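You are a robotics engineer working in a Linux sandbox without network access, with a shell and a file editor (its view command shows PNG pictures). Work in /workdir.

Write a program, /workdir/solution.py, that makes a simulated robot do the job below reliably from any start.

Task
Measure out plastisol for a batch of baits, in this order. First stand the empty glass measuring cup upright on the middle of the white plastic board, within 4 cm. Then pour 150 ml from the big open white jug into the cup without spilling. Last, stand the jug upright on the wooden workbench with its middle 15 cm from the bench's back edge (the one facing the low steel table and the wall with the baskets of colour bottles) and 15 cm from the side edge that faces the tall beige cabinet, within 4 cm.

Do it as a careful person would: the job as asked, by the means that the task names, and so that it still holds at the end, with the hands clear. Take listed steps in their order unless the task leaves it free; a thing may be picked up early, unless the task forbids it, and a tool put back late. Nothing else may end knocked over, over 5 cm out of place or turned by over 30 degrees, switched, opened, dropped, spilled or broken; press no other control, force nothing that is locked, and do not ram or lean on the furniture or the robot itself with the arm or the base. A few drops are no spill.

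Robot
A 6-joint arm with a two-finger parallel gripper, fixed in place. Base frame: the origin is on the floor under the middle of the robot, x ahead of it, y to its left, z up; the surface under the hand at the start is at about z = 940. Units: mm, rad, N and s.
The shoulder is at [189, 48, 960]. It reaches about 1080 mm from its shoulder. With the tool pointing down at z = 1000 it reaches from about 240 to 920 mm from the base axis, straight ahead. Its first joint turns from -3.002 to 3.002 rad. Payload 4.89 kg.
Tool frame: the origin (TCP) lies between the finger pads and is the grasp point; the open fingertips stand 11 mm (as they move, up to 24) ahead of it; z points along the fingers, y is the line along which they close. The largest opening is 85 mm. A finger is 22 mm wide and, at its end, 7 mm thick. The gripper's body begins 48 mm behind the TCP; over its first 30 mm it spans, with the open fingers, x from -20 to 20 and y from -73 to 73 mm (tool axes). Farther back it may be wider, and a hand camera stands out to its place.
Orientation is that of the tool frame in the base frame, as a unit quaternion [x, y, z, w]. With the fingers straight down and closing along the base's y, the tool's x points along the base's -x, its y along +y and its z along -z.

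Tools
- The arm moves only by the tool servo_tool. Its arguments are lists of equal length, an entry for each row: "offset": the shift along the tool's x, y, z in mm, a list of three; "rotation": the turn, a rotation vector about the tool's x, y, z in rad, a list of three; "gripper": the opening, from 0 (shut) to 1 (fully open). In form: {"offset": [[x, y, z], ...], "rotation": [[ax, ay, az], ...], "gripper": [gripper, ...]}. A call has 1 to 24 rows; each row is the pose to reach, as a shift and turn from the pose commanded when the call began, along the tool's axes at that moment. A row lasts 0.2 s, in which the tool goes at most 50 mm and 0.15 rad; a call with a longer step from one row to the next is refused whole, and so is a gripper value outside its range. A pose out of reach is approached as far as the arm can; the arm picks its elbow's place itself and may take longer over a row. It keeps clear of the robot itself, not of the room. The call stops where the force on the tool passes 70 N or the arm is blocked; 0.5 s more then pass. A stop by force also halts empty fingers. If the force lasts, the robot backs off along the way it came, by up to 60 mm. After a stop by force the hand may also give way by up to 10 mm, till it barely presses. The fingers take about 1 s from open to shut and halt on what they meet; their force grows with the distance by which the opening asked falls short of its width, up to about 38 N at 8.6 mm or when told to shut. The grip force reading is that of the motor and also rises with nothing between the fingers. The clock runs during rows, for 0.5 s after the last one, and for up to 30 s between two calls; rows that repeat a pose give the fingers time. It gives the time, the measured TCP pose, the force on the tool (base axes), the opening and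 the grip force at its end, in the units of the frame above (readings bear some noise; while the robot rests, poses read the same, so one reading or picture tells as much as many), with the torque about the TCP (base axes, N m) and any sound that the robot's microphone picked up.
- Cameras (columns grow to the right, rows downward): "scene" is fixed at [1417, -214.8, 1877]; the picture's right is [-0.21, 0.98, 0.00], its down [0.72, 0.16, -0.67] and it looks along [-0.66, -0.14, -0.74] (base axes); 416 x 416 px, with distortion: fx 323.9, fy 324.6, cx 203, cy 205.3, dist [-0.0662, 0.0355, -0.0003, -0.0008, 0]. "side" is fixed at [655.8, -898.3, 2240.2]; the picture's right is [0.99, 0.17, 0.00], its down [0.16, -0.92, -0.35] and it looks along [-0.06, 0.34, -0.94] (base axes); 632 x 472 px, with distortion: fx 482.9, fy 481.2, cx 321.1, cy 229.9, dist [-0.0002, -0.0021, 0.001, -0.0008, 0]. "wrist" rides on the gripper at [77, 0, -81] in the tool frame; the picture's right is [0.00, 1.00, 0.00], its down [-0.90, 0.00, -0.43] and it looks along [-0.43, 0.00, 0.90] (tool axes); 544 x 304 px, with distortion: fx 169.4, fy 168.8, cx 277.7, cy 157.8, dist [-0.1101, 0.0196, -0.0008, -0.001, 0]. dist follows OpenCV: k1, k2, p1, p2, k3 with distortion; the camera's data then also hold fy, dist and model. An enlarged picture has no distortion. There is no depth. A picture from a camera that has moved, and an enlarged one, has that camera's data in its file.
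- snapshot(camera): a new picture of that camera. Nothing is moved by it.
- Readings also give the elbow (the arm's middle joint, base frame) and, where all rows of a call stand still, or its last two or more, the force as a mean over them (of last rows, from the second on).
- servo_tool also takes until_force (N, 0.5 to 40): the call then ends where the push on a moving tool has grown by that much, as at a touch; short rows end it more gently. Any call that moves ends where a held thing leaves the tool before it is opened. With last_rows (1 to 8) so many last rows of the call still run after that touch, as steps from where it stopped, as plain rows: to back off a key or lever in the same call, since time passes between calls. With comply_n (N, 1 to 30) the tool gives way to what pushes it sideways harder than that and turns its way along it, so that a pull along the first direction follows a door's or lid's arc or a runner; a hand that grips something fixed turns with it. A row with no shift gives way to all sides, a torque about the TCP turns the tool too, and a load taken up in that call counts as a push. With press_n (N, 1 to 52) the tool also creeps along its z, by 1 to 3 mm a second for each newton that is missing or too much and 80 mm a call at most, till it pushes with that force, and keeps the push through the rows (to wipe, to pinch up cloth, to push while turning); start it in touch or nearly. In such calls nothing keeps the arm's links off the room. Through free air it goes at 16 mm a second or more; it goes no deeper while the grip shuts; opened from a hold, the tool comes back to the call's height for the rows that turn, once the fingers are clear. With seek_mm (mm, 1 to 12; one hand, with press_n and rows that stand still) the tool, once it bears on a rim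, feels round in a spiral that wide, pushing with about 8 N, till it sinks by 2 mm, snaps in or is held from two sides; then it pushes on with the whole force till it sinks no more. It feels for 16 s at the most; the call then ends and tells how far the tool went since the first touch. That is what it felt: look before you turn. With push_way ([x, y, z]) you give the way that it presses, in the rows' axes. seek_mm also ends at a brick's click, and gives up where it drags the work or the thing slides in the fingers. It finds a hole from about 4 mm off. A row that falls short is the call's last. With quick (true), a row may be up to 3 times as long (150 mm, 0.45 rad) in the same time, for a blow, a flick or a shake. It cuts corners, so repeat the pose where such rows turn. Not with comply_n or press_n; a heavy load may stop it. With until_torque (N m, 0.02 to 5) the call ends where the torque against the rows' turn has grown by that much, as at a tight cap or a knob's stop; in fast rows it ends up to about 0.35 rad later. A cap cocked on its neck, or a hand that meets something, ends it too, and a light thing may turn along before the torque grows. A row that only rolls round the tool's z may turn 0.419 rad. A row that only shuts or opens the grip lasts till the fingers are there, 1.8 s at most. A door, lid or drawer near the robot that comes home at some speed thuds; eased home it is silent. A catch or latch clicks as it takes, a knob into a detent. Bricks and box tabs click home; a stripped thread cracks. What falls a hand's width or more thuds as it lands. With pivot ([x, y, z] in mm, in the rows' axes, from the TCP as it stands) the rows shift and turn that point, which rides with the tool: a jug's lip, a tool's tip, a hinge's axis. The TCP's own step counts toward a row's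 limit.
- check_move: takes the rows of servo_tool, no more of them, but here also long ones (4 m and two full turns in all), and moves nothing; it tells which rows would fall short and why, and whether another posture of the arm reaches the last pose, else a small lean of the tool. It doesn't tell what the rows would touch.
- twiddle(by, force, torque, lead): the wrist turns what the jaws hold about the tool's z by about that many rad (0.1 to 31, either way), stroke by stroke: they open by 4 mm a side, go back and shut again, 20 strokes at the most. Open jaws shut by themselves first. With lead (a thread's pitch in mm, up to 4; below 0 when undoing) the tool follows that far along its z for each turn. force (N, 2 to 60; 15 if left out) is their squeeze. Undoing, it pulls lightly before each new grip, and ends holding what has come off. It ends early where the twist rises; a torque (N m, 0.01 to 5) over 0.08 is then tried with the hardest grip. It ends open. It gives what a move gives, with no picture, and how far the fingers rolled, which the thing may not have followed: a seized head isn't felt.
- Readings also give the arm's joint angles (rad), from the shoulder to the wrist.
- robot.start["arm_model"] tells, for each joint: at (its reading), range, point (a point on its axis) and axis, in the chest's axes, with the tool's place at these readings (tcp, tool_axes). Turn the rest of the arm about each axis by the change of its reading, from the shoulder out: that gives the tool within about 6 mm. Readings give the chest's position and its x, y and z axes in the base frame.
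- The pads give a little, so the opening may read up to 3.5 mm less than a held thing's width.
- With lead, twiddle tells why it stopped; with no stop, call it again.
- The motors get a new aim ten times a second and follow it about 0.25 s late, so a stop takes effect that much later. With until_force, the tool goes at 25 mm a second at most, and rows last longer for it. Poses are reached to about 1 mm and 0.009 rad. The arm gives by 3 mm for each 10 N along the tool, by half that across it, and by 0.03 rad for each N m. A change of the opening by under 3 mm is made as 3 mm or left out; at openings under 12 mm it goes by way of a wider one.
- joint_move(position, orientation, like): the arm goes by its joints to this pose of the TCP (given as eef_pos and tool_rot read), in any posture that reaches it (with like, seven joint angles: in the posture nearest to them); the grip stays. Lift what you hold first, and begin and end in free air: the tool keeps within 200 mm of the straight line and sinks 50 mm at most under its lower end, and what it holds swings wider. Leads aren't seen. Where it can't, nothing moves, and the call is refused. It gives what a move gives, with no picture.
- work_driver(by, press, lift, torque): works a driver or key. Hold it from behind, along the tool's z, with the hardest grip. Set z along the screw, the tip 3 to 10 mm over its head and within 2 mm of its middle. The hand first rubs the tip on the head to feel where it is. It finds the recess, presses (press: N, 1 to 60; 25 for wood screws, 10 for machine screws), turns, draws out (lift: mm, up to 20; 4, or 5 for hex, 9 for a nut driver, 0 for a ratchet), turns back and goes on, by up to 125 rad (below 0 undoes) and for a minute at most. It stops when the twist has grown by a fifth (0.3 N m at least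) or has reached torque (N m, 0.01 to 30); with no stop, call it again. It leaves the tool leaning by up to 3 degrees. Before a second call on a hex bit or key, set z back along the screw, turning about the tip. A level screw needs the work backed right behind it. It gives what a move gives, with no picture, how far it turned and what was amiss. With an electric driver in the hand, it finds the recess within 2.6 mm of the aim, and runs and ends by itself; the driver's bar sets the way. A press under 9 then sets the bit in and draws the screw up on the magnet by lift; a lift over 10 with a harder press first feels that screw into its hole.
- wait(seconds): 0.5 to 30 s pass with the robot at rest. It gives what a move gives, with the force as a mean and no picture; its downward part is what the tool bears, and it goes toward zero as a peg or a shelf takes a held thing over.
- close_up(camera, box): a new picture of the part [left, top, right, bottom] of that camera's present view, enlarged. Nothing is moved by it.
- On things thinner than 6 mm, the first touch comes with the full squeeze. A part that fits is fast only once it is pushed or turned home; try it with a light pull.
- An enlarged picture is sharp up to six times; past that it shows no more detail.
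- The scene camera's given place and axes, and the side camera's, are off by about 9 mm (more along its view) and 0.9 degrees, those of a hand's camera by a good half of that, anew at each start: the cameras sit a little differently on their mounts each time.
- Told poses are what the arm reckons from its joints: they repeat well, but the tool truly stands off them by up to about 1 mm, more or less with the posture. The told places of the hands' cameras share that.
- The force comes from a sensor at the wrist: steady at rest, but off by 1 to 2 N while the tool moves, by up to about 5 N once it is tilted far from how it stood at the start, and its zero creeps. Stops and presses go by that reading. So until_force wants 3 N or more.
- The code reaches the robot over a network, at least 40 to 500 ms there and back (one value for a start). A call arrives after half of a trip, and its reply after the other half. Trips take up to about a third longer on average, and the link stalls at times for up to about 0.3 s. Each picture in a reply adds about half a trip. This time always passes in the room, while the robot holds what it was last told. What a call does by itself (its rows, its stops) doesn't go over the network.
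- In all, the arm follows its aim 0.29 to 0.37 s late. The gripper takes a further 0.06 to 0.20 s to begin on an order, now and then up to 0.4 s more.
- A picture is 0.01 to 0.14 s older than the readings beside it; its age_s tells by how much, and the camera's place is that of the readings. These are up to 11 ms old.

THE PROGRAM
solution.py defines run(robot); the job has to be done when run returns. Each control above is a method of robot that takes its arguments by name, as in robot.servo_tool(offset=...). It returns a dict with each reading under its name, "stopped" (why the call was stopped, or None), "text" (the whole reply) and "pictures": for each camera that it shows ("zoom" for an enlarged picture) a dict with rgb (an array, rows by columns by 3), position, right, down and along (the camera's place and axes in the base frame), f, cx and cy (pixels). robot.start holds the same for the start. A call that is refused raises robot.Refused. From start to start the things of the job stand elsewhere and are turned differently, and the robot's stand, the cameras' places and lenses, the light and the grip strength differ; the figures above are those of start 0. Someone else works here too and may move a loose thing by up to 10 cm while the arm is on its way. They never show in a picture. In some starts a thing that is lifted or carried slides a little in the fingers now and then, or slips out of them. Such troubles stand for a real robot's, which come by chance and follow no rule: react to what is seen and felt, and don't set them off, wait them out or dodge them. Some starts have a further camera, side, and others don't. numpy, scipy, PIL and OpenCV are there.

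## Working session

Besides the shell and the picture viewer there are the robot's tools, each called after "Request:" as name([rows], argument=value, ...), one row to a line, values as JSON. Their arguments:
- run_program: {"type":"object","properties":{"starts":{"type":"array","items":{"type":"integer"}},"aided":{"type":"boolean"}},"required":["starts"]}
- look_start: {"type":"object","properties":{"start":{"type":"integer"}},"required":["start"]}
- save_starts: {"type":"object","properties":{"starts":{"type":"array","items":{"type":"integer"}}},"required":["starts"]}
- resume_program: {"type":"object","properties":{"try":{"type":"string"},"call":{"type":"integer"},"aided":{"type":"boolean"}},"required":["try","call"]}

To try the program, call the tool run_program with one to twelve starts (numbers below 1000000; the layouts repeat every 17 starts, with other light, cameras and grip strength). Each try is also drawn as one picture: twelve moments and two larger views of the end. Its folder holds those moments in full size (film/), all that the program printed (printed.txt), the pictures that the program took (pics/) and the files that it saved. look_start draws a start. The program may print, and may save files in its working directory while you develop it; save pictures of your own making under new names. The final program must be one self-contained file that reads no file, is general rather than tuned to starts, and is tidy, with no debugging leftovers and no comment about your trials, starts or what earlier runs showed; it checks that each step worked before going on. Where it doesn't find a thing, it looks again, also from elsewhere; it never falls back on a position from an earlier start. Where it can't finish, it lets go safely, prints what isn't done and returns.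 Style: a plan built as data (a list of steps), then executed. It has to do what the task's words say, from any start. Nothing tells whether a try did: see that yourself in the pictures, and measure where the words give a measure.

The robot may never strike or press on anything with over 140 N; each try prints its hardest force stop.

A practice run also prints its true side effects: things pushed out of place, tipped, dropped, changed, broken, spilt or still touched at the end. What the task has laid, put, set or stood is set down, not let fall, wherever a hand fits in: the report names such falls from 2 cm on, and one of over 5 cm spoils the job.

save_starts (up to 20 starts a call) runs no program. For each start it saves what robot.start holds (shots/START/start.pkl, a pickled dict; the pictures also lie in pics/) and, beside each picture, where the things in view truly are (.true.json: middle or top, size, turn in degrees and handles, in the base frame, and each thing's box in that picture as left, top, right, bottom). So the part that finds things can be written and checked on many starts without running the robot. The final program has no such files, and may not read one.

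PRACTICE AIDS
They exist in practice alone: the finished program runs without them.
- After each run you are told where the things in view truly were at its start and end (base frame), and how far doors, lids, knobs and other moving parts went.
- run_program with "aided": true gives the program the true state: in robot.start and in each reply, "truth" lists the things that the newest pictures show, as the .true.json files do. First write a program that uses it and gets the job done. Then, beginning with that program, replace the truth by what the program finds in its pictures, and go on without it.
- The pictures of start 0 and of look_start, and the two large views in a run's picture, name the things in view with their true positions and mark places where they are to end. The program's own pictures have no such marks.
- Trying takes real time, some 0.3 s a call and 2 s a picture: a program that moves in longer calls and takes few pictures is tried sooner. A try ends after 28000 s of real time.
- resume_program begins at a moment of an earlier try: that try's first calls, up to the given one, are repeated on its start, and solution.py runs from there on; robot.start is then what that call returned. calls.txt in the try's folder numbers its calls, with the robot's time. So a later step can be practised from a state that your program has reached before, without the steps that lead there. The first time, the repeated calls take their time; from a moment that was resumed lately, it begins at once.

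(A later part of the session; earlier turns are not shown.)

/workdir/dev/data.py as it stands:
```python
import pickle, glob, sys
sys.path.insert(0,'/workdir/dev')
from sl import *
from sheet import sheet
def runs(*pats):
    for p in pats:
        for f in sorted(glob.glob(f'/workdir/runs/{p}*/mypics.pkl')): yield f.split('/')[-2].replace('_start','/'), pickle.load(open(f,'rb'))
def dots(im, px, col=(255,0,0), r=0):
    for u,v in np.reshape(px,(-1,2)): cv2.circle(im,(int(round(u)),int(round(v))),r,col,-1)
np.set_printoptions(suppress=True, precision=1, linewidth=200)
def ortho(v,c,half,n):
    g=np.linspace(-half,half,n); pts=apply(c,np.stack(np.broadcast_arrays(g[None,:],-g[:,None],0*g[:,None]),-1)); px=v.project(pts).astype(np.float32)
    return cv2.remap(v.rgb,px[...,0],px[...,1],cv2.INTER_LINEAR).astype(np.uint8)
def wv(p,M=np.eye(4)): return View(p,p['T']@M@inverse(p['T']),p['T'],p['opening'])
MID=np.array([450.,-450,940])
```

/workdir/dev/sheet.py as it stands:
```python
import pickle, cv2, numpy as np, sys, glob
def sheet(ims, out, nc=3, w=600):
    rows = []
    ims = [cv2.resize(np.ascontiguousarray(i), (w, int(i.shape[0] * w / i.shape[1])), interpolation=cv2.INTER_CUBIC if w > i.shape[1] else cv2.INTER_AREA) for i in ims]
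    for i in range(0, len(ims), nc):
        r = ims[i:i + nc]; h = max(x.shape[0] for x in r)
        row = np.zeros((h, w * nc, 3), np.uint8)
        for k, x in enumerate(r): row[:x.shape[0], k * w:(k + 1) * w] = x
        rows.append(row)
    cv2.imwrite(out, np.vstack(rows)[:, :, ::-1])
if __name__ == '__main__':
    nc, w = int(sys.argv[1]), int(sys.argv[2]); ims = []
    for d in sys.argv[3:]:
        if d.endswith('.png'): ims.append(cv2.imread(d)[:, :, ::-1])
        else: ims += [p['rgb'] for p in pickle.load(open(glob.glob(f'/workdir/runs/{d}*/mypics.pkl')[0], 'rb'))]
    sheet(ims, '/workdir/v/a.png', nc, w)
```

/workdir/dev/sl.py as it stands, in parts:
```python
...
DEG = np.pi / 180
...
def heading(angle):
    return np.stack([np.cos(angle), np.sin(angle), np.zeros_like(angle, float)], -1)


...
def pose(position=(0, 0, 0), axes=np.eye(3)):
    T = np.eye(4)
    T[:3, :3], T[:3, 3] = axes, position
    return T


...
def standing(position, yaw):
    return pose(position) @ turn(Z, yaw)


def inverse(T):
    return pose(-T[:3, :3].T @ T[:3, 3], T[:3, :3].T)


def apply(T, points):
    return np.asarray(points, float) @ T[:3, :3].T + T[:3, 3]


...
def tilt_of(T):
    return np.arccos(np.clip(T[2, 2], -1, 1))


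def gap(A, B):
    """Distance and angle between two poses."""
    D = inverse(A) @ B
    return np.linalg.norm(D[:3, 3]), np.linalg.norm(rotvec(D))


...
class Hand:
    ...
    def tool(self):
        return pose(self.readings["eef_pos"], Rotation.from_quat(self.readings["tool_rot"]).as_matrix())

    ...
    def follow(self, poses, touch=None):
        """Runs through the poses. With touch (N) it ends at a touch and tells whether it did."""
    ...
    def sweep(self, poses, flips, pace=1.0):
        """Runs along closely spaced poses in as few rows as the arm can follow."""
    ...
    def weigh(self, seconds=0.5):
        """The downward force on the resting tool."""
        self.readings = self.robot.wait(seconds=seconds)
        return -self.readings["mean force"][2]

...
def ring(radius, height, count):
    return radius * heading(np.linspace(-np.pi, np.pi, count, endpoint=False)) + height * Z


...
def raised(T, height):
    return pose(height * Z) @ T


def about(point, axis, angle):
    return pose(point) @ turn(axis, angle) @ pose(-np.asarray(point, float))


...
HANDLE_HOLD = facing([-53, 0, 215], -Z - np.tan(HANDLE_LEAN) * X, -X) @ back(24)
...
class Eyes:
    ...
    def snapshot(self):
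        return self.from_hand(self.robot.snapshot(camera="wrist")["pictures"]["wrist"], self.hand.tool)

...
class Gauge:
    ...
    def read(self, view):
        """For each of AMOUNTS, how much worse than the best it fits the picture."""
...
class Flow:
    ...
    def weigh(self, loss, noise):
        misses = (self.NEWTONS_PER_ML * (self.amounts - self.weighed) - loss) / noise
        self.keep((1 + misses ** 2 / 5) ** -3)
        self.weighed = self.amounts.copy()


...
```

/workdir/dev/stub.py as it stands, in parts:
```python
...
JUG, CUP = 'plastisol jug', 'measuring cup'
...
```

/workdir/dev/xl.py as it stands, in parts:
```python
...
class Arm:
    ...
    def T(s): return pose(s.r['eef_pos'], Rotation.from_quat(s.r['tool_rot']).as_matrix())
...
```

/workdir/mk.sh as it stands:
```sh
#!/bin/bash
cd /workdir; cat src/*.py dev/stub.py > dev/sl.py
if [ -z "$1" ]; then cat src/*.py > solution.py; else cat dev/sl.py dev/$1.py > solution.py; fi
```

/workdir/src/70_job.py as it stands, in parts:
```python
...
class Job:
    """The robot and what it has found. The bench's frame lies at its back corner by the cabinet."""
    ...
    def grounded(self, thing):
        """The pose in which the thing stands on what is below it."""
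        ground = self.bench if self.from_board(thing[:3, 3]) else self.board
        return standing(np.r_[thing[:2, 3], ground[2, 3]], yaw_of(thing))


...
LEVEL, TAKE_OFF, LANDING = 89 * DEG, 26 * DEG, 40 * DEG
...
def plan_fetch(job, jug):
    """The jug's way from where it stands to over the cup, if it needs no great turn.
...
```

Request:
run_program(starts=[137,122,140,153,100,101,102,104,109,115,121,124], aided=true)

```text
start 137: the program ran to its end; ended at 208 s after 141 calls; force stops 0; side effects: none; picture: runs/053_start137/film.png
truly, at the start (base frame, mm): measuring cup middle [320.0, -500.0, 998.0], turned 0.0 degrees; white board top [730.0, -372.0, 950.0], turned 0.0 degrees; plastisol jug middle [400.0, -326.0, 1084.0], turned -15.0 degrees; workbench top top [720.0, -630.0, 940.0], turned 0.0 degrees
truly, at the end (base frame, mm): measuring cup middle [722.0, -372.0, 1009.0], turned -18.0 degrees; white board top [730.0, -372.0, 950.0], turned 0.0 degrees; plastisol jug middle [383.0, -405.0, 1084.0], turned -165.0 degrees; workbench top top [720.0, -630.0, 940.0], turned 0.0 degrees; plastic board middle [730.0, -372.0, 945.0], turned 0.0 degrees; olive grub middle [658.0, -643.0, 949.0], turned 3.0 degrees; olive grub middle [724.0, -638.0, 949.0], turned 3.0 degrees; olive grub middle [656.0, -662.0, 949.0], turned 2.0 degrees; olive grub middle [724.0, -657.0, 949.0], turned 0.0 degrees; lime stonefly middle [560.0, -645.0, 948.0]; olive grub middle [657.0, -682.0, 949.0], turned 4.0 degrees; olive grub middle [724.0, -677.0, 949.0], turned 3.0 degrees; olive grub middle [653.0, -702.0, 949.0], turned 1.0 degrees; olive grub middle [723.0, -697.0, 949.0], turned 1.0 degrees; lime stonefly middle [557.0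, -676.0, 948.0]; olive grub middle [651.0, -721.0, 949.0], turned 2.0 degrees
 W6.5  Could not bring the jug over the cup: stopped in row 4: the held thing left the tool; the commanded pose is now the measured one.
W6.4 W6.2 s0/2,15 s0/2,16 s5/6,17 d0.09 
POUR az 115/-18 cam -11 el 62 cupyaw -18 trip 0.15 grip 32 t148 ~103 . . ~107 . 14+0(16) ~110 48+23(49) 84+22(88) 105+14(106) |111 123+18(126) 129+16(129) 131+13(128) 135+13(135) 137+11(138) stop150 END 151+9(154) s9/8,17 s15/16,19 Done: about 151 ml poured; the cup stands 6 mm and the jug 1 mm from their places.

start 122: the program ran to its end; ended at 206 s after 125 calls; force stops 0; side effects: none; picture: runs/053_start122/film.png
truly, at the start (base frame, mm): measuring cup middle [370.0, -550.0, 998.0], turned 0.0 degrees; white board top [780.0, -422.0, 950.0], turned 0.0 degrees; plastisol jug middle [394.0, -376.0, 1084.0], turned 7.0 degrees; workbench top top [770.0, -680.0, 940.0], turned 0.0 degrees
truly, at the end (base frame, mm): measuring cup middle [791.0, -420.0, 1009.0], turned -145.0 degrees; white board top [780.0, -422.0, 950.0], turned 0.0 degrees; plastisol jug middle [428.0, -452.0, 1084.0], turned -165.0 degrees; workbench top top [770.0, -680.0, 940.0], turned 0.0 degrees; plastic board middle [780.0, -422.0, 945.0], turned 0.0 degrees; olive grub middle [708.0, -693.0, 949.0], turned 3.0 degrees; olive grub middle [774.0, -688.0, 949.0], turned 3.0 degrees; lime stonefly middle [610.0, -695.0, 948.0]; olive grub middle [706.0, -712.0, 949.0], turned 2.0 degrees; olive grub middle [774.0, -707.0, 949.0], turned 0.0 degrees; olive grub middle [707.0, -732.0, 949.0], turned 4.0 degrees; olive grub middle [774.0, -727.0, 949.0], turned 3.0 degrees; lime stonefly middle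 [607.0, -726.0, 948.0]; olive grub middle [703.0, -752.0, 949.0], turned 1.0 degrees; olive grub middle [773.0, -747.0, 949.0], turned 1.0 degrees; mould top middle [960.0, -675.0, 963.0], turned -18.0 degrees
 W6.2  W5.3 W6.9 s0/2,14 s2/5,17 s6/7,17 d0.00 
POUR az 165/-18 cam 77 el 64 cupyaw -145 trip 0.30 grip 36 t139 ~102 . . ~105 . . ~108 17+0(18) 46+10(49) |109 71+15(75) 103+12(106) |110 122+14(120) 128+12(129) 133+10(133) 137+9(136) stop150 END 147+5(145) s5/7,17 s5/7,18 Done: about 147 ml poured; the cup stands 5 mm and the jug 5 mm from their places.

start 140: the program ran to its end; ended at 190 s after 125 calls; force stops 0; side effects: none; picture: runs/053_start140/film.png
truly, at the start (base frame, mm): measuring cup middle [370.0, -500.0, 998.0], turned 0.0 degrees; white board top [780.0, -372.0, 950.0], turned 0.0 degrees; plastisol jug middle [364.0, -325.0, 1084.0], turned -77.0 degrees; workbench top top [770.0, -630.0, 940.0], turned 0.0 degrees
truly, at the end (base frame, mm): measuring cup middle [788.0, -372.0, 1009.0], turned -164.0 degrees; white board top [780.0, -372.0, 950.0], turned 0.0 degrees; plastisol jug middle [432.0, -406.0, 1084.0], turned -165.0 degrees; workbench top top [770.0, -630.0, 940.0], turned 0.0 degrees; plastic board middle [780.0, -372.0, 945.0], turned 0.0 degrees; olive grub middle [774.0, -638.0, 949.0], turned 3.0 degrees; olive grub middle [708.0, -643.0, 949.0], turned 3.0 degrees; olive grub middle [774.0, -657.0, 949.0], turned 0.0 degrees; olive grub middle [706.0, -662.0, 949.0], turned 2.0 degrees; lime stonefly middle [610.0, -645.0, 948.0]; olive grub middle [774.0, -677.0, 949.0], turned 3.0 degrees; olive grub middle [707.0, -682.0, 949.0], turned 4.0 degrees; mould top middle [960.0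, -625.0, 963.0], turned -18.0 degrees; grub mould middle [960.0, -625.0, 954.0], turned -18.0 degrees; lime stonefly middle [607.0, -676.0, 948.0]; olive grub middle [773.0, -697.0, 949.0], turned 1.0 degrees
 W6.5  W5.0 W4.8 s0/2,14 s0/2,13 s3/4,17 d0.12 
POUR az 105/18 cam -168 el 52 cupyaw -163 trip 0.20 grip 30 t130 ~104 . . ~108 . . ~111 65+36(68) 93+18(91) 106+9(106) |112 121+13(123) 138+10(138) 142+9(143) stop150 END 145+6(141) s4/5,17 s12/14,20 Done: about 145 ml poured; the cup stands 7 mm and the jug 2 mm from their places.

start 153: the program ran to its end; ended at 180 s after 126 calls; force stops 0; side effects: none; picture: runs/053_start153/film.png
truly, at the start (base frame, mm): measuring cup middle [270.0, -500.0, 998.0], turned 0.0 degrees; white board top [680.0, -372.0, 950.0], turned 0.0 degrees; plastisol jug middle [261.0, -314.0, 1084.0], turned 4.0 degrees; workbench top top [670.0, -630.0, 940.0], turned 0.0 degrees; black stonefly middle [289.0, -706.0, 947.0], turned 50.0 degrees; brown stonefly middle [342.0, -700.0, 947.0], turned 170.0 degrees
truly, at the end (base frame, mm): measuring cup middle [669.0, -370.0, 1009.0], turned 5.0 degrees; white board top [680.0, -372.0, 950.0], turned 0.0 degrees; plastisol jug middle [327.0, -406.0, 1084.0], turned -150.0 degrees; workbench top top [670.0, -630.0, 940.0], turned 0.0 degrees; plastic board middle [680.0, -372.0, 945.0], turned 0.0 degrees; olive grub middle [674.0, -638.0, 949.0], turned 3.0 degrees; olive grub middle [608.0, -643.0, 949.0], turned 3.0 degrees; olive grub middle [674.0, -657.0, 949.0], turned 0.0 degrees; olive grub middle [606.0, -662.0, 949.0], turned 2.0 degrees; mould top middle [860.0, -625.0, 963.0], turned -18.0 degrees; grub mould middle [860.0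, -625.0, 954.0], turned -18.0 degrees; olive grub middle [674.0, -677.0, 949.0], turned 3.0 degrees; mould top middle [1037.0, -457.0, 960.0], turned 12.0 degrees; lime stonefly middle [510.0, -645.0, 948.0]; stonefly mould middle [1037.0, -457.0, 952.0], turned 12.0 degrees; olive grub middle [607.0, -682.0, 949.0], turned 4.0 degrees
 W6.9  W6.5 W7.1 s1/2,15 s0/2,14 s4/5,15 d0.02 
POUR az 115/-18 cam 3 el 52 cupyaw 5 trip 0.10 grip 29 t127 ~102 . . ~105 . 25+6(28) |106 35+11(34) |107 49+15(49) 76+14(80) |108 95+18(96) 121+15(122) 127+15(129) 132+14(132) 136+13(138) stop150 END 148+9(148) s9/9,16 s9/10,17 Done: about 148 ml poured; the cup stands 1 mm and the jug 7 mm from their places.

start 100: the program ran to its end; ended at 181 s after 119 calls; force stops 0; side effects: none; picture: runs/053_start100/film.png
truly, at the start (base frame, mm): measuring cup middle [370.0, -500.0, 998.0], turned 0.0 degrees; white board top [780.0, -372.0, 950.0], turned 0.0 degrees; plastisol jug middle [424.0, -345.0, 1084.0], turned 83.0 degrees; workbench top top [770.0, -630.0, 940.0], turned 0.0 degrees
truly, at the end (base frame, mm): measuring cup middle [786.0, -364.0, 1009.0], turned -108.0 degrees; white board top [780.0, -372.0, 950.0], turned 0.0 degrees; plastisol jug middle [431.0, -402.0, 1084.0], turned -165.0 degrees; workbench top top [770.0, -630.0, 940.0], turned 0.0 degrees; plastic board middle [780.0, -372.0, 945.0], turned 0.0 degrees; olive grub middle [708.0, -643.0, 949.0], turned 3.0 degrees; olive grub middle [774.0, -638.0, 949.0], turned 3.0 degrees; lime stonefly middle [610.0, -645.0, 948.0]; olive grub middle [706.0, -662.0, 949.0], turned 2.0 degrees; olive grub middle [774.0, -657.0, 949.0], turned 0.0 degrees; olive grub middle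 [707.0, -682.0, 949.0], turned 4.0 degrees; olive grub middle [774.0, -677.0, 949.0], turned 3.0 degrees; lime stonefly middle [607.0, -676.0, 948.0]; olive grub middle [703.0, -702.0, 949.0], turned 1.0 degrees; olive grub middle [773.0, -697.0, 949.0], turned 1.0 degrees; mould top middle [960.0, -625.0, 963.0], turned -18.0 degrees
 W6.7  W5.2 W5.9 s0/2,15 s0/2,15 s1/2,15 d0.00 
POUR az 205/18 cam -66 el 43 cupyaw -108 trip 0.20 grip 22 t125 ~104 . . ~107 28+11(29) |108 51+19(51) 81+15(81) |110 99+16(98) 124+12(125) 143+10(143) stop151 END 151+8(0) s6/6,15 s6/8,15 Done: about 151 ml poured; the cup stands 5 mm and the jug 2 mm from their places.

start 101: the program ran to its end; ended at 310 s after 191 calls; force stops 0; side effects: jug tipped; spilled 19 ml or g; jug was dropped, not set down; something was spilt; picture: runs/053_start101/film.png
truly, at the start (base frame, mm): measuring cup middle [296.0, -515.0, 998.0], turned 0.0 degrees; white board top [730.0, -372.0, 950.0], turned 0.0 degrees; plastisol jug middle [388.0, -343.0, 1084.0], turned -94.0 degrees; workbench top top [720.0, -630.0, 940.0], turned 0.0 degrees
truly, at the end (base frame, mm): measuring cup middle [738.0, -368.0, 1009.0], turned -121.0 degrees; white board top [731.0, -372.0, 950.0], turned 0.0 degrees; plastisol jug middle [431.0, -381.0, 1019.0], turned -75.0 degrees; workbench top top [720.0, -630.0, 940.0], turned 0.0 degrees
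 Could not stand the cup on the middle of the board: the cup has been moved.
W4.9  W5.0 W4.3 s0/2,16 Could not bring the jug over the cup: stopped in row 8: the held thing left the tool; the commanded pose is now the measured one.
Could not let go: a pose was out of reach.
Could not let go: a pose was out of reach.
Could not bring the jug over the cup: the jug is not where it was.
Could not find the bench, the board, the cup and the jug: the jug is not to be seen.
Could not find the bench, the board, the cup and the jug: the jug is not to be seen.
Could not find the bench, the board, the cup and the jug: the jug is not to be seen.
Could not find the bench, the board, the cup and the jug: the jug is not to be seen.
Could not find the bench, the board, the cup and the jug: the jug is not to be seen.
Not done: find the bench, the board, the cup and the jug; bring the jug over the cup; pour 150 ml into the cup; stand the jug 15 cm from the bench's back and side edges; check both places and take the hand away.

start 102: the program ran to its end; ended at 182 s after 127 calls; force stops 0; side effects: none; picture: runs/053_start102/film.png
truly, at the start (base frame, mm): measuring cup middle [270.0, -500.0, 998.0], turned 0.0 degrees; white board top [680.0, -372.0, 950.0], turned 0.0 degrees; plastisol jug middle [261.0, -314.0, 1084.0], turned 4.0 degrees; workbench top top [670.0, -630.0, 940.0], turned 0.0 degrees; brown stonefly middle [342.0, -700.0, 947.0], turned 170.0 degrees; brown stonefly middle [384.0, -708.0, 947.0], turned 150.0 degrees
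truly, at the end (base frame, mm): measuring cup middle [677.0, -362.0, 1009.0], turned -25.0 degrees; white board top [680.0, -372.0, 950.0], turned 0.0 degrees; plastisol jug middle [332.0, -406.0, 1084.0], turned -150.0 degrees; workbench top top [670.0, -630.0, 940.0], turned 0.0 degrees; plastic board middle [680.0, -372.0, 945.0], turned 0.0 degrees; olive grub middle [674.0, -638.0, 949.0], turned 3.0 degrees; olive grub middle [608.0, -643.0, 949.0], turned 3.0 degrees; olive grub middle [674.0, -657.0, 949.0], turned 0.0 degrees; mould top middle [860.0, -625.0, 963.0], turned -18.0 degrees; olive grub middle [606.0, -662.0, 949.0], turned 2.0 degrees; grub mould middle [860.0, -625.0, 954.0], turned -18.0 degrees; mould top middle [1037.0, -457.0, 960.0], turned 12.0 degrees; stonefly mould middle [1037.0, -457.0, 952.0], turned 12.0 degrees; olive grub middle [674.0, -677.0, 949.0], turned 3.0 degrees; lime stonefly middle [510.0, -645.0, 948.0]; olive grub middle [607.0, -682.0, 949.0], turned 4.0 degrees
 W6.4  W5.8 W6.5 s1/2,14 s1/2,14 s1/2,13 d0.00 
POUR az 215/18 cam -26 el 42 cupyaw -25 trip 0.15 grip 32 t126 ~103 . . ~106 . . ~109 19+0(21) 47+12(52) |110 67+16(70) 88+12(91) |111 106+15(108) 126+11(129) 141+9(142) stop150 END 147+6(145) s1/2,13 s1/2,14 Done: about 147 ml poured; the cup stands 9 mm and the jug 2 mm from their places.

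start 104: the program ran to its end; ended at 265 s after 179 calls; force stops 0; side effects: jug tipped; spilled 6 ml or g; jug was dropped, not set down; something was spilt; picture: runs/053_start104/film.png
truly, at the start (base frame, mm): measuring cup middle [370.0, -500.0, 998.0], turned 0.0 degrees; white board top [780.0, -372.0, 950.0], turned 0.0 degrees; plastisol jug middle [387.0, -324.0, 1084.0], turned 7.0 degrees; workbench top top [770.0, -630.0, 940.0], turned 0.0 degrees
truly, at the end (base frame, mm): measuring cup middle [789.0, -370.0, 1009.0], turned -147.0 degrees; white board top [780.0, -372.0, 950.0], turned 0.0 degrees; plastisol jug middle [441.0, -530.0, 1016.0], turned 88.0 degrees; workbench top top [770.0, -630.0, 940.0], turned 0.0 degrees
 W5.9  W5.5 Could not bring the jug over the cup: stopped in row 1: the held thing left the tool; the commanded pose is now the measured one.
W5.7 W6.2 s0/2,16 Could not bring the jug over the cup: stopped in row 8: the held thing left the tool; the commanded pose is now the measured one.
Could not bring the jug over the cup: the jug is not where it was.
Could not find the bench, the board, the cup and the jug: the jug is not to be seen.
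Could not find the bench, the board, the cup and the jug: the jug is not to be seen.
Could not find the bench, the board, the cup and the jug: the jug is not to be seen.
Could not find the bench, the board, the cup and the jug: the jug is not to be seen.
Could not find the bench, the board, the cup and the jug: the jug is not to be seen.
Not done: find the bench, the board, the cup and the jug; bring the jug over the cup; pour 150 ml into the cup; stand the jug 15 cm from the bench's back and side edges; check both places and take the hand away.

start 109: the program ran to its end; ended at 230 s after 129 calls; force stops 0; side effects: none; picture: runs/053_start109/film.png
truly, at the start (base frame, mm): measuring cup middle [270.0, -450.0, 998.0], turned 0.0 degrees; white board top [680.0, -322.0, 950.0], turned 0.0 degrees; plastisol jug middle [287.0, -286.0, 1084.0], turned 17.0 degrees; workbench top top [670.0, -580.0, 940.0], turned 0.0 degrees; black stonefly middle [289.0, -656.0, 947.0], turned 50.0 degrees; brown stonefly middle [342.0, -650.0, 947.0], turned 170.0 degrees; brown stonefly middle [384.0, -658.0, 947.0], turned 150.0 degrees
truly, at the end (base frame, mm): measuring cup middle [662.0, -314.0, 1009.0], turned 0.0 degrees; white board top [680.0, -322.0, 950.0], turned 0.0 degrees; plastisol jug middle [333.0, -354.0, 1084.0], turned -119.0 degrees; workbench top top [670.0, -580.0, 940.0], turned 0.0 degrees; plastic board middle [680.0, -322.0, 945.0], turned 0.0 degrees; olive grub middle [674.0, -588.0, 949.0], turned 3.0 degrees; olive grub middle [608.0, -593.0, 949.0], turned 3.0 degrees; olive grub middle [674.0, -607.0, 949.0], turned 0.0 degrees; olive grub middle [606.0, -612.0, 949.0], turned 2.0 degrees; mould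 top middle [860.0, -575.0, 963.0], turned -18.0 degrees; lime stonefly middle [510.0, -595.0, 948.0]; grub mould middle [860.0, -575.0, 954.0], turned -18.0 degrees; olive grub middle [674.0, -627.0, 949.0], turned 3.0 degrees; mould top middle [1037.0, -407.0, 960.0], turned 12.0 degrees; stonefly mould middle [1037.0, -407.0, 952.0], turned 12.0 degrees; olive grub middle [607.0, -632.0, 949.0], turned 4.0 degrees
 Could not stand the cup on the middle of the board: the cup has been moved.
W6.3  W7.3 W6.2 s2/2,14 s0/2,14 s1/2,14 d0.00 
POUR az 115/-18 cam 2 el 55 cupyaw 0 trip 0.35 grip 38 t163 ~103 . . ~107 . 23+1(30) ~109 78+22(85) 124+17(123) stop150 END 145+9(143) s1/2,14 s2/4,15 Done: about 145 ml poured; the cup stands 8 mm and the jug 4 mm from their places.

start 115: the program ran to its end; ended at 219 s after 121 calls; force stops 0; side effects: none; picture: runs/053_start115/film.png
truly, at the start (base frame, mm): measuring cup middle [320.0, -450.0, 998.0], turned 0.0 degrees; white board top [730.0, -322.0, 950.0], turned 0.0 degrees; plastisol jug middle [395.0, -292.0, 1084.0], turned -98.0 degrees; workbench top top [720.0, -580.0, 940.0], turned 0.0 degrees
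truly, at the end (base frame, mm): measuring cup middle [735.0, -315.0, 1009.0], turned -119.0 degrees; white board top [730.0, -322.0, 950.0], turned 0.0 degrees; plastisol jug middle [382.0, -357.0, 1084.0], turned -150.0 degrees; workbench top top [720.0, -580.0, 940.0], turned 0.0 degrees; plastic board middle [730.0, -322.0, 945.0], turned 0.0 degrees; olive grub middle [658.0, -593.0, 949.0], turned 3.0 degrees; olive grub middle [724.0, -588.0, 949.0], turned 3.0 degrees; lime stonefly middle [560.0, -595.0, 948.0]; olive grub middle [656.0, -612.0, 949.0], turned 2.0 degrees; olive grub middle [724.0, -607.0, 949.0], turned 0.0 degrees; olive grub middle [657.0, -632.0, 949.0], turned 4.0 degrees; olive grub middle [724.0, -627.0, 949.0], turned 3.0 degrees; lime stonefly middle [557.0, -626.0, 948.0]; olive grub middle [653.0, -652.0, 949.0], turned 1.0 degrees; olive grub middle [723.0, -647.0, 949.0], turned 1.0 degrees; mould top middle [910.0, -575.0, 963.0], turned -18.0 degrees
 W6.2  W5.7 W5.2 s1/2,15 s0/2,14 s1/2,15 d0.00 
POUR az 150/18 cam -120 el 33 cupyaw -119 trip 0.35 grip 28 t152 ~104 . . ~108 21+3(22) |109 44+13(45) 67+9(67) |110 92+14(95) 120+10(122) |111 141+12(141) stop153 END 150+8(149) s1/3,15 s1/3,16 Done: about 150 ml poured; the cup stands 7 mm and the jug 4 mm from their places.

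start 121: the program ran to its end; ended at 192 s after 118 calls; force stops 0; side effects: none; picture: runs/053_start121/film.png
truly, at the start (base frame, mm): measuring cup middle [370.0, -500.0, 998.0], turned 0.0 degrees; white board top [780.0, -372.0, 950.0], turned 0.0 degrees; plastisol jug middle [387.0, -324.0, 1084.0], turned 7.0 degrees; workbench top top [770.0, -630.0, 940.0], turned 0.0 degrees
truly, at the end (base frame, mm): measuring cup middle [781.0, -363.0, 1009.0], turned -92.0 degrees; white board top [780.0, -372.0, 950.0], turned 0.0 degrees; plastisol jug middle [436.0, -403.0, 1084.0], turned -165.0 degrees; workbench top top [770.0, -630.0, 940.0], turned 0.0 degrees; plastic board middle [780.0, -372.0, 945.0], turned 0.0 degrees; olive grub middle [708.0, -643.0, 949.0], turned 3.0 degrees; olive grub middle [774.0, -638.0, 949.0], turned 3.0 degrees; lime stonefly middle [610.0, -645.0, 948.0]; olive grub middle [706.0, -662.0, 949.0], turned 2.0 degrees; olive grub middle [774.0, -657.0, 949.0], turned 0.0 degrees; olive grub middle [707.0, -682.0, 949.0], turned 4.0 degrees; olive grub middle [774.0, -677.0, 949.0], turned 3.0 degrees; lime stonefly middle [607.0, -676.0, 948.0]; olive grub middle [703.0, -702.0, 949.0], turned 1.0 degrees; olive grub middle [773.0, -697.0, 949.0], turned 1.0 degrees; mould top middle [960.0, -625.0, 963.0], turned -18.0 degrees
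 W5.9  W6.1 W5.6 s0/2,14 s1/2,14 s1/2,14 d0.00 
POUR az 180/18 cam -92 el 45 cupyaw -91 trip 0.25 grip 20 t134 ~104 . . ~108 22+5(24) |109 49+16(51) 80+14(82) |110 104+16(105) 130+12(130) 135+11(136) stop150 END 147+7(146) s1/2,14 s2/2,14 Done: about 147 ml poured; the cup stands 5 mm and the jug 1 mm from their places.

start 124: the program ran to its end; ended at 173 s after 125 calls; force stops 0; side effects: none; picture: runs/053_start124/film.png
truly, at the start (base frame, mm): measuring cup middle [320.0, -550.0, 998.0], turned 0.0 degrees; white board top [730.0, -422.0, 950.0], turned 0.0 degrees; plastisol jug middle [349.0, -374.0, 1084.0], turned -93.0 degrees; workbench top top [720.0, -680.0, 940.0], turned 0.0 degrees
truly, at the end (base frame, mm): measuring cup middle [729.0, -413.0, 1009.0], turned -57.0 degrees; white board top [730.0, -422.0, 950.0], turned 0.0 degrees; plastisol jug middle [385.0, -454.0, 1084.0], turned -165.0 degrees; workbench top top [720.0, -680.0, 940.0], turned 0.0 degrees; plastic board middle [730.0, -422.0, 945.0], turned 0.0 degrees; olive grub middle [724.0, -688.0, 949.0], turned 3.0 degrees; olive grub middle [658.0, -693.0, 949.0], turned 3.0 degrees; olive grub middle [724.0, -707.0, 949.0], turned 0.0 degrees; olive grub middle [656.0, -712.0, 949.0], turned 2.0 degrees; lime stonefly middle [560.0, -695.0, 948.0]; olive grub middle [724.0, -727.0, 949.0], turned 3.0 degrees; olive grub middle [657.0, -732.0, 949.0], turned 4.0 degrees; lime stonefly middle [557.0, -726.0, 948.0]; mould top middle [910.0, -675.0, 963.0], turned -18.0 degrees; olive grub middle [723.0, -747.0, 949.0], turned 1.0 degrees; olive grub middle [653.0, -752.0, 949.0], turned 1.0 degrees
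 W6.2  W5.1 W6.6 s1/2,15 s0/2,15 s1/2,14 d0.00 
POUR az 110/-18 cam 2 el 40 cupyaw -57 trip 0.05 grip 37 t121 ~102 . . ~106 . . ~109 . 16+0(24) ~112 51+9(62) |113 76+20(85) 115+22(130) 132+24(133) stop150 END 149+19(151) s3/2,14 s2/3,16 Done: about 149 ml poured; the cup stands 7 mm and the jug 1 mm from their places.
```

```bash
cd /workdir/dev; python mk.py 053; cat > w5.py <<'E'
from data import *
import os
for f in sorted(glob.glob('/workdir/runs/0[345]*/log.pkl')):
    L=pickle.load(open(f,'rb'))
    if not L or not isinstance(L[0],dict) or 'stopped' not in L[0]: continue
    for k,l in enumerate(L):
        if l['stopped'] and 'left the tool' in l['stopped']:
            pr=[x for x in L[:k] if x['opening'] is not None]; op=pr[-1]['opening']
            g=next(x for x in pr[::-1] if abs(x['opening']-op)>6)
            H=HANDLE_HOLD if 9<op<24 else None
            tl=lambda T:tilt_of(T@inverse(HANDLE_HOLD))/DEG
            low=lambda T:np.min(apply(T@inverse(HANDLE_HOLD),ring(72,2,36))[:,2])-940
            print(f.split('/')[-2],'op %.0f->%.0f'%(op,l['opening']),l['stopped'][8:17],'t since open %.1f call %.1f'%(l['time']-g['time'],l['time']-pr[-1]['time']),'moved %.0f'%gap(l['T'],pr[-1]['T'])[0],'tilt %.0f->%.0f low %.0f->%.0f'%(tl(pr[-1]['T']),tl(l['T']),low(pr[-1]['T']),low(l['T'])) if H is not None else '')
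E
echo; python w5.py
```

```text
053/100 71; 053/102 146; 053/109 141; 053/115 0; 053/121 132; 053/122 0; 053/124 0; 053/137 167; 053/140 84; 053/153 84; 
038_start21 op 17->0 in row 24 t since open 11.5 call 6.0 moved 143 tilt 2->29 low 57->42
038_start23 op 16->0 in row 10 t since open 86.0 call 2.8 moved 195 tilt 92->92 low 237->256
038_start25 op 17->0 in row 22 t since open 83.9 call 5.0 moved 324 tilt 92->92 low 222->190
039_start25 op 17->0 in row 7: t since open 7.3 call 2.3 moved 74 tilt 4->43 low 36->81
039_start32 op 38->4 in row 4: t since open 3.5 call 1.7 moved 31 
041_start41 op 38->3 in row 4: t since open 3.3 call 1.7 moved 31 
046_start128 op 38->15 in row 6: t since open 6.9 call 2.0 moved 137 
051_start170 op 38->26 in row 4: t since open 3.4 call 1.6 moved 30 
052_start105 op 17->0 in row 6: t since open 39.9 call 2.2 moved 33 tilt 116->93 low 278->189
052_start140 op 37->4 in row 4: t since open 3.2 call 1.4 moved 29 
052_start153 op 37->8 in row 6: t since open 6.8 call 1.8 moved 28 
053_start101 op 17->0 in row 8: t since open 10.6 call 3.0 moved 51 tilt 26->78 low 29->134
053_start104 op 35->11 in row 1: t since open 10.9 call 0.5 moved 2 
053_start104 op 17->0 in row 8: t since open 9.3 call 2.8 moved 55 tilt 26->80 low 30->142
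053_start137 op 38->4 in row 4: t since open 3.3 call 1.5 moved 30 
```

View /workdir/v/m.png

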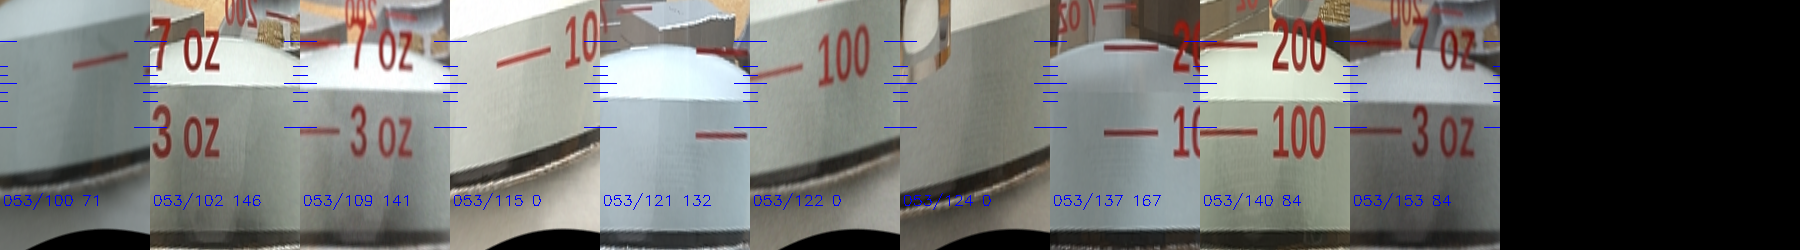

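```bash
cd /workdir/dev; cat > w6.py <<'E'
from data import *
np.set_printoptions(precision=2)
for r in sys.argv[1:]:
    L=pickle.load(open(f'/workdir/runs/{r}/log.pkl','rb')); print(r)
    k0=[k for k,l in enumerate(L) if l['tag']=='hold'][0]
    for l in L[k0-4:k0+3]:
        t=l['truth'].get(JUG); print(' ',l['name'][:4],l['time'],l['opening'],l['gripper_force'],l['mean force'] or l['contact_force'],l['wrist_torque'],'%.0f'%(tilt_of(l['T']@inverse(HANDLE_HOLD))/DEG),l['T'][:3,3].round(),apply(inverse(l['T']),[t['centre'],t['handles'][0]]).ravel().round() if l['name']=='snapshot' else '')
E
python w6.py 053_start101 053_start104 052_start137 053_start137 053_start102; ls ../runs/053_start101/film ../runs/053_start101/pics | tr '\n' ' ' | cut -c1-600
```

```text
053_start101
  serv 134.4 16.7 40.6 [1.45, -0.75, 2.61] [0.07, -0.03, 0.02] 0 [ 495. -367. 1179.] 
  serv 136.9 16.7 41.4 [0.6, -1.2, 1.0] [0.09, 0.02, 0.06] 26 [ 383. -384. 1204.] 
  serv 138.6 16.7 40.5 [0.6, -0.6, -3.3] [0.1, 0.23, 0.02] 26 [ 383. -384. 1234.] 
  wait 139.8 16.7 41.1 [0.63, -1.1, -3.45] [0.13, 0.21, 0.05] 26 [ 383. -384. 1234.] 
  snap None None None None None 26 [ 383. -384. 1234.] [-71.  -1.  80.   5.  -0.  16.]
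  serv 142.8 0.0 32.6 [0.8, -2.9, 4.4] [0.1, 0.49, 0.31] 78 [ 432. -396. 1241.] 
  wait 144.0 0.0 32.5 [0.94, -2.48, 4.39] [0.11, 0.5, 0.22] 78 [ 432. -396. 1241.] 
053_start104
  serv 125.0 16.8 32.8 [3.09, -1.14, 1.59] [0.11, 0.3, 0.02] 0 [ 536. -360. 1179.] 
  serv 127.3 16.8 33.0 [4.5, -2.5, -2.3] [0.22, 0.52, 0.27] 25 [ 428. -392. 1204.] 
  serv 128.8 16.8 32.3 [4.5, -2.1, -6.3] [0.2, 0.54, 0.2] 26 [ 427. -392. 1235.] 
  wait 129.8 16.8 32.2 [4.18, -2.29, -6.31] [0.21, 0.49, 0.21] 26 [ 427. -392. 1235.] 
  snap None None None None None 26 [ 427. -392. 1235.] [-72.   0.  80.   5.   0.  16.]
  serv 132.6 0.0 25.3 [6.7, -4.1, -3.6] [-0.01, -0.55, 0.53] 80 [ 481. -394. 1240.] 
  wait 133.7 0.0 25.0 [6.83, -3.96, -3.38] [-0.01, -0.48, 0.54] 80 [ 481. -394. 1240.] 
052_start137
  serv 114.9 16.8 32.1 [1.23, -0.92, 2.78] [-0.01, -0.05, 0.0] 0 [ 484. -368. 1180.] 
  serv 117.2 16.8 32.5 [0.3, -0.8, 3.4] [-0.01, 0.21, 0.05] 26 [ 373. -386. 1205.] 
  serv 118.8 16.8 32.1 [-0.1, -0.6, -5.7] [0.02, 0.16, 0.04] 26 [ 372. -387. 1233.] 
  wait 120.1 16.8 31.4 [-0.04, -0.8, -5.61] [0.0, 0.18, 0.04] 26 [ 372. -387. 1234.] 
  snap None None None None None 26 [ 372. -387. 1234.] [-71.  -0.  81.   5.   0.  16.]
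  serv 123.0 0.0 21.8 [-0.6, -1.1, 10.9] [-0.08, 0.06, 0.13] 89 [ 450. -435. 1245.] 
  wait 124.1 0.0 22.3 [-0.68, -1.0, 10.57] [-0.07, 0.02, 0.1] 89 [ 450. -435. 1245.] 
053_start137
  serv 130.9 16.8 31.7 [1.48, -0.84, 2.98] [-0.01, -0.05, 0.05] 0 [ 484. -367. 1180.] 
  serv 133.2 16.8 31.3 [-0.2, -0.8, 3.6] [-0.04, 0.22, 0.05] 26 [ 373. -386. 1204.] 
  serv 134.8 16.8 31.4 [-0.4, -0.5, -5.5] [-0.01, 0.16, 0.03] 26 [ 372. -386. 1233.] 
  wait 135.9 16.8 31.6 [-0.42, -0.49, -5.7] [-0.02, 0.16, 0.02] 26 [ 372. -386. 1233.] 
  snap None None None None None 26 [ 372. -386. 1233.] [-71.   0.  80.   5.   0.  15.]
  serv 139.1 16.8 31.3 [0.3, -1.1, -5.6] [-0.17, 0.85, 0.17] 89 [ 471. -436. 1255.] 
  snap None None None None None 89 [ 471. -436. 1255.] [-71.  -1.  80.   4.  -0.  16.]
053_start102
  serv 110.7 16.7 31.4 [1.4, -1.1, 1.56] [0.05, -0.09, 0.04] 0 [ 442. -462. 1179.] 
  serv 113.1 16.7 31.7 [1.3, -0.4, -5.1] [0.04, 0.11, 0.01] 26 [ 328. -466. 1204.] 
  serv 114.6 16.7 32.1 [0.4, -1.3, -6.2] [0.17, 0.01, 0.12] 26 [ 329. -467. 1235.] 
  wait 115.8 16.7 31.6 [0.54, -1.15, -6.38] [0.15, 0.0, 0.1] 26 [ 329. -467. 1235.] 
  snap None None None None None 26 [ 329. -467. 1235.] [-72.   0.  79.   3.   1.  14.]
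  serv 119.0 16.7 31.9 [0.3, -1.1, -7.0] [0.0, 0.32, 0.18] 89 [ 422. -437. 1240.] 
  snap None None None None None 89 [ 422. -437. 1240.] [-72.   0.  78.   4.   0.  14.]
../runs/053_start101/film: 00_0s.png 01_18s.png 02_42s.png 03_61s.png 04_80s.png 05_105s.png 06_125s.png 07_157s.png 08_185s.png 09_220s.png 10_274s.png 11_310s.png  ../runs/053_start101/pics: 000_scene.json 000_scene.png 000_side.json 000_side.png 000_wrist.json 000_wrist.png 003_wrist.json 003_wrist.png 008_wrist.json 008_wrist.png 012_wrist.json 012_wrist.png 015_wrist.json 015_wrist.png 016_zoom.json 016_zoom.png 025_wrist.json 025_wrist.png 031_wrist.json 031_wrist.png 032_zoom.json 032_zoom.png 034_wrist.json 034_wrist.png 035_zoom.json 035_zoom.png 040_wrist.json 040_wrist.png 056_wrist
```

```bash
cd /workdir; grep -n -E "13[4-9]\.|14[0-3]\." runs/053_start101/calls.txt | cut -c1-110; grep -E "12[5-9]\.|13[0-3]\." runs/053_start104/calls.txt | cut -c1-110
cat > dev/d5.py <<'E'
def run(robot):
    job = Job(robot); hand = job.hand; hand.gripper = 0; np.set_printoptions(suppress=True, precision=1)
    dx = 0 if hand.tool[0, 3] < 400 else 50
    job.bench = pose([230 + dx, -250, 940]); job.board = pose([730 + dx, -372, 951]); job.cup = standing([730 + dx, -372, 951], -2.1)
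    job.watcher = job.cup[:3, 3] + 1000 * heading(-130 * DEG) + 700 * Z
    J = raised(hand.tool, -30) @ inverse(HANDLE_HOLD) @ about([66, 0, 8], Y, -TAKE_OFF); job.jug = job.grounded(J)
    rocking, legs = plan_fetch(job, job.jug); t = hand.time
    try: hand.sweep(*legs[0], pace=PACE)
    except Trouble as e: print(e)
    print('t %.1f tilt %.0f' % (hand.time - t, tilt_of(hand.tool @ inverse(HANDLE_HOLD)) / DEG), hand.opening, hand.readings['contact_force']); hand.weigh(2)
PACE = 0.3
E
./mk.sh d5
```

```text
78:78 134.4 s servo_tool
79:79 136.9 s servo_tool
80:80 138.6 s servo_tool
81:81 139.8 s wait
82:82 140.1 s snapshot
83:83 142.8 s servo_tool
76 125.0 s servo_tool
77 127.3 s servo_tool
78 128.8 s servo_tool
79 129.8 s wait
80 129.9 s snapshot
81 132.6 s servo_tool
82 133.7 s wait
```

Request:
resume_program(try="053_start101", call=81)

```text
start 101: the program crashed; ended at 140 s after 0 calls; force stops 0; side effects: jug is still touched; picture: runs/054_start101/film.png
truly, at the start (base frame, mm): measuring cup middle [296.0, -515.0, 998.0], turned 0.0 degrees; white board top [730.0, -372.0, 950.0], turned 0.0 degrees; plastisol jug middle [388.0, -343.0, 1084.0], turned -94.0 degrees; workbench top top [720.0, -630.0, 940.0], turned 0.0 degrees
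truly, at the end (base frame, mm): measuring cup middle [738.0, -368.0, 1009.0], turned -121.0 degrees; white board top [730.0, -372.0, 950.0], turned 0.0 degrees; plastisol jug middle [379.0, -384.0, 1127.0], turned -171.0 degrees; workbench top top [720.0, -630.0, 940.0], turned 0.0 degrees; lime stonefly middle [560.0, -645.0, 948.0]; brown stonefly middle [392.0, -700.0, 947.0], turned 170.0 degrees; black stonefly middle [339.0, -706.0, 947.0], turned 50.0 degrees; brown stonefly middle [434.0, -708.0, 947.0], turned 150.0 degrees; lime stonefly middle [557.0, -676.0, 948.0]
Traceback (most recent call last):
  File "solution.py", line 1575, in run
    job = Job(robot); hand = job.hand; hand.gripper = 0; np.set_printoptions(suppress=True, precision=1)
  File "solution.py", line 951, in __init__
    self.watcher = View(robot.start["pictures"]["scene"]).eye
                        ~~~~~~~~~~~~~~~~~~~~~~~^^^^^^^^^
KeyError: 'scene'
```

Request:
resume_program(try="053_start104", call=79)

```text
start 104: the program crashed; ended at 130 s after 0 calls; force stops 0; side effects: jug is still touched; picture: runs/055_start104/film.png
truly, at the start (base frame, mm): measuring cup middle [370.0, -500.0, 998.0], turned 0.0 degrees; white board top [780.0, -372.0, 950.0], turned 0.0 degrees; plastisol jug middle [387.0, -324.0, 1084.0], turned 7.0 degrees; workbench top top [770.0, -630.0, 940.0], turned 0.0 degrees
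truly, at the end (base frame, mm): measuring cup middle [789.0, -370.0, 1009.0], turned -147.0 degrees; white board top [780.0, -372.0, 950.0], turned 0.0 degrees; plastisol jug middle [424.0, -393.0, 1128.0], turned -164.0 degrees; workbench top top [770.0, -630.0, 940.0], turned 0.0 degrees; brown stonefly middle [442.0, -700.0, 947.0], turned 170.0 degrees; lime stonefly middle [610.0, -645.0, 948.0]; black stonefly middle [389.0, -706.0, 947.0], turned 50.0 degrees; brown stonefly middle [484.0, -708.0, 947.0], turned 150.0 degrees; lime stonefly middle [607.0, -676.0, 948.0]
Traceback (most recent call last):
  File "solution.py", line 1575, in run
    job = Job(robot); hand = job.hand; hand.gripper = 0; np.set_printoptions(suppress=True, precision=1)
  File "solution.py", line 951, in __init__
    self.watcher = View(robot.start["pictures"]["scene"]).eye
                        ~~~~~~~~~~~~~~~~~~~~~~~^^^^^^^^^
KeyError: 'scene'
```

```bash
cd /workdir; sed -i 's/job = Job(robot); hand = job.hand;/job = Job.__new__(Job); hand = job.hand = Hand(robot);/' dev/d5.py; ./mk.sh d5
```

```text
(no output)
```

Request:
resume_program(try="053_start101", call=81)

```text
start 101: the program ran to its end; ended at 147 s after 2 calls; force stops 0; side effects: jug tipped; spilled 19 ml or g; jug was dropped, not set down; something was spilt; picture: runs/056_start101/film.png
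truly, at the start (base frame, mm): measuring cup middle [296.0, -515.0, 998.0], turned 0.0 degrees; white board top [730.0, -372.0, 950.0], turned 0.0 degrees; plastisol jug middle [388.0, -343.0, 1084.0], turned -94.0 degrees; workbench top top [720.0, -630.0, 940.0], turned 0.0 degrees
truly, at the end (base frame, mm): measuring cup middle [738.0, -368.0, 1009.0], turned -121.0 degrees; white board top [730.0, -372.0, 950.0], turned 0.0 degrees; plastisol jug middle [399.0, -391.0, 1018.0], turned 5.0 degrees; workbench top top [720.0, -630.0, 940.0], turned 0.0 degrees; lime stonefly middle [560.0, -645.0, 948.0]; plastic board middle [730.0, -372.0, 945.0], turned 0.0 degrees; brown stonefly middle [392.0, -700.0, 947.0], turned 170.0 degrees; lime stonefly middle [557.0, -676.0, 948.0]; brown stonefly middle [434.0, -708.0, 947.0], turned 150.0 degrees; black stonefly middle [339.0, -706.0, 947.0], turned 50.0 degrees; lime stonefly middle [557.0, -704.0, 948.0]
stopped in row 18: the held thing left the tool; the commanded pose is now the measured one
t 4.7 tilt 65 0.0 [0.7, -1.6, 4.4]
```

Request:
resume_program(try="053_start104", call=79)

```text
start 104: the program ran to its end; ended at 136 s after 2 calls; force stops 0; side effects: jug tipped; spilled 27 ml or g; jug was dropped, not set down; something was spilt; picture: runs/057_start104/film.png
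truly, at the start (base frame, mm): measuring cup middle [370.0, -500.0, 998.0], turned 0.0 degrees; white board top [780.0, -372.0, 950.0], turned 0.0 degrees; plastisol jug middle [387.0, -324.0, 1084.0], turned 7.0 degrees; workbench top top [770.0, -630.0, 940.0], turned 0.0 degrees
truly, at the end (base frame, mm): measuring cup middle [789.0, -370.0, 1009.0], turned -147.0 degrees; white board top [780.0, -372.0, 950.0], turned 0.0 degrees; plastisol jug middle [462.0, -415.0, 1018.0], turned -69.0 degrees; workbench top top [770.0, -630.0, 940.0], turned 0.0 degrees; lime stonefly middle [610.0, -645.0, 948.0]; lime stonefly middle [607.0, -676.0, 948.0]; brown stonefly middle [442.0, -700.0, 947.0], turned 170.0 degrees; brown stonefly middle [484.0, -708.0, 947.0], turned 150.0 degrees; plastic board middle [780.0, -372.0, 945.0], turned 0.0 degrees; lime stonefly middle [607.0, -704.0, 948.0]; olive grub middle [708.0, -643.0, 949.0], turned 3.0 degrees; olive grub middle [706.0, -662.0, 949.0], turned 2.0 degrees; olive grub middle [707.0, -682.0, 949.0], turned 4.0 degrees
stopped in row 15: the held thing left the tool; the commanded pose is now the measured one
t 4.0 tilt 58 0.0 [6.4, -3.7, -1.7]
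```

```bash
cd /workdir; python - <<'E'
s=open('dev/d5.py').read()
a=s.index('    try: hand.sweep')
s=s[:a]+'''    poses, flips = legs[0]; ims = []
    for k, P in enumerate(poses):
        if k == 0: continue
        try: hand.follow([P])
        except Trouble as e: print(e)
        r = robot.snapshot(camera='wrist'); ims.append(r['pictures']['wrist']['rgb']); t = [x for x in r['truth'] if x['name'] == JUG]
        print('%.0f z%.0f' % (tilt_of(hand.tool @ inverse(HANDLE_HOLD)) / DEG, hand.tool[2, 3]), hand.opening, hand.readings['gripper_force'], t and (apply(inverse(hand.tool), [t[0]['centre'], t[0]['handles'][0]]).ravel().round(), t[0]['centre'][2], t[0]['foot_top_z']))
        if hand.opening < 5 or tilt_of(hand.tool @ inverse(HANDLE_HOLD)) > 75 * DEG: break
    pickle.dump([dict(rgb=i, tag='x', kind='x') for i in ims[-4:]], open('mypics.pkl', 'wb'))
'''
open('dev/d6.py','w').write(s)
E
./mk.sh d6
```

```text
(no output)
```

Request:
resume_program(try="053_start101", call=81, aided=true)

```text
start 101: the program ran to its end; ended at 160 s after 26 calls; force stops 0; side effects: jug tipped; jug was dropped, not set down; picture: runs/058_start101/film.png
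truly, at the start (base frame, mm): measuring cup middle [296.0, -515.0, 998.0], turned 0.0 degrees; white board top [730.0, -372.0, 950.0], turned 0.0 degrees; plastisol jug middle [388.0, -343.0, 1084.0], turned -94.0 degrees; workbench top top [720.0, -630.0, 940.0], turned 0.0 degrees
truly, at the end (base frame, mm): measuring cup middle [738.0, -368.0, 1009.0], turned -121.0 degrees; white board top [732.0, -372.0, 950.0], turned 0.0 degrees; plastisol jug middle [430.0, -371.0, 1019.0], turned -75.0 degrees; workbench top top [720.0, -630.0, 940.0], turned 0.0 degrees; lime stonefly middle [560.0, -645.0, 948.0]; plastic board middle [732.0, -372.0, 945.0], turned 0.0 degrees; brown stonefly middle [392.0, -700.0, 947.0], turned 170.0 degrees; lime stonefly middle [557.0, -676.0, 948.0]; brown stonefly middle [434.0, -708.0, 947.0], turned 150.0 degrees; black stonefly middle [339.0, -706.0, 947.0], turned 50.0 degrees; lime stonefly middle [557.0, -704.0, 948.0]
29 z1236 16.7 41.5 (array([-71.,  -1.,  80.,   5.,  -1.,  15.]), 1129.0, [966.0, 1293.0])
32 z1237 16.7 40.4 (array([-71.,  -0.,  80.,   5.,  -0.,  15.]), 1130.0, [967.0, 1293.0])
34 z1237 16.7 40.7 (array([-78.,  -1.,  79.,   1.,  -0.,  20.]), 1126.0, [963.0, 1289.0])
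37 z1238 16.7 40.7 (array([-78.,  -1.,  79.,   1.,  -0.,  19.]), 1128.0, [965.0, 1290.0])
39 z1239 16.7 40.5 (array([-78.,   0.,  79.,   1.,  -0.,  19.]), 1129.0, [967.0, 1291.0])
42 z1240 16.7 40.9 (array([-78.,  -0.,  79.,   1.,  -0.,  19.]), 1131.0, [970.0, 1292.0])
45 z1240 16.7 41.1 (array([-78.,   0.,  79.,   1.,  -1.,  19.]), 1132.0, [973.0, 1291.0])
48 z1240 16.7 40.6 (array([-78.,  -0.,  79.,   1.,  -0.,  19.]), 1134.0, [977.0, 1291.0])
51 z1240 16.7 41.0 (array([-78.,  -0.,  80.,   1.,  -0.,  19.]), 1136.0, [981.0, 1291.0])
54 z1239 16.7 40.9 (array([-78.,  -1.,  79.,   1.,  -1.,  19.]), 1137.0, [985.0, 1289.0])
57 z1240 16.7 41.2 (array([-78.,  -1.,  80.,   1.,  -1.,  20.]), 1140.0, [992.0, 1289.0])
60 z1240 16.7 40.9 (array([-79.,  -0.,  80.,   1.,  -0.,  20.]), 1143.0, [999.0, 1288.0])
stopped in row 1: the held thing left the tool; the commanded pose is now the measured one
63 z1240 0.0 25.8 (array([-215.,  -15.,   49., -188.,  -26.,  -46.]), 1019.0, [916.0, 1121.0])
```

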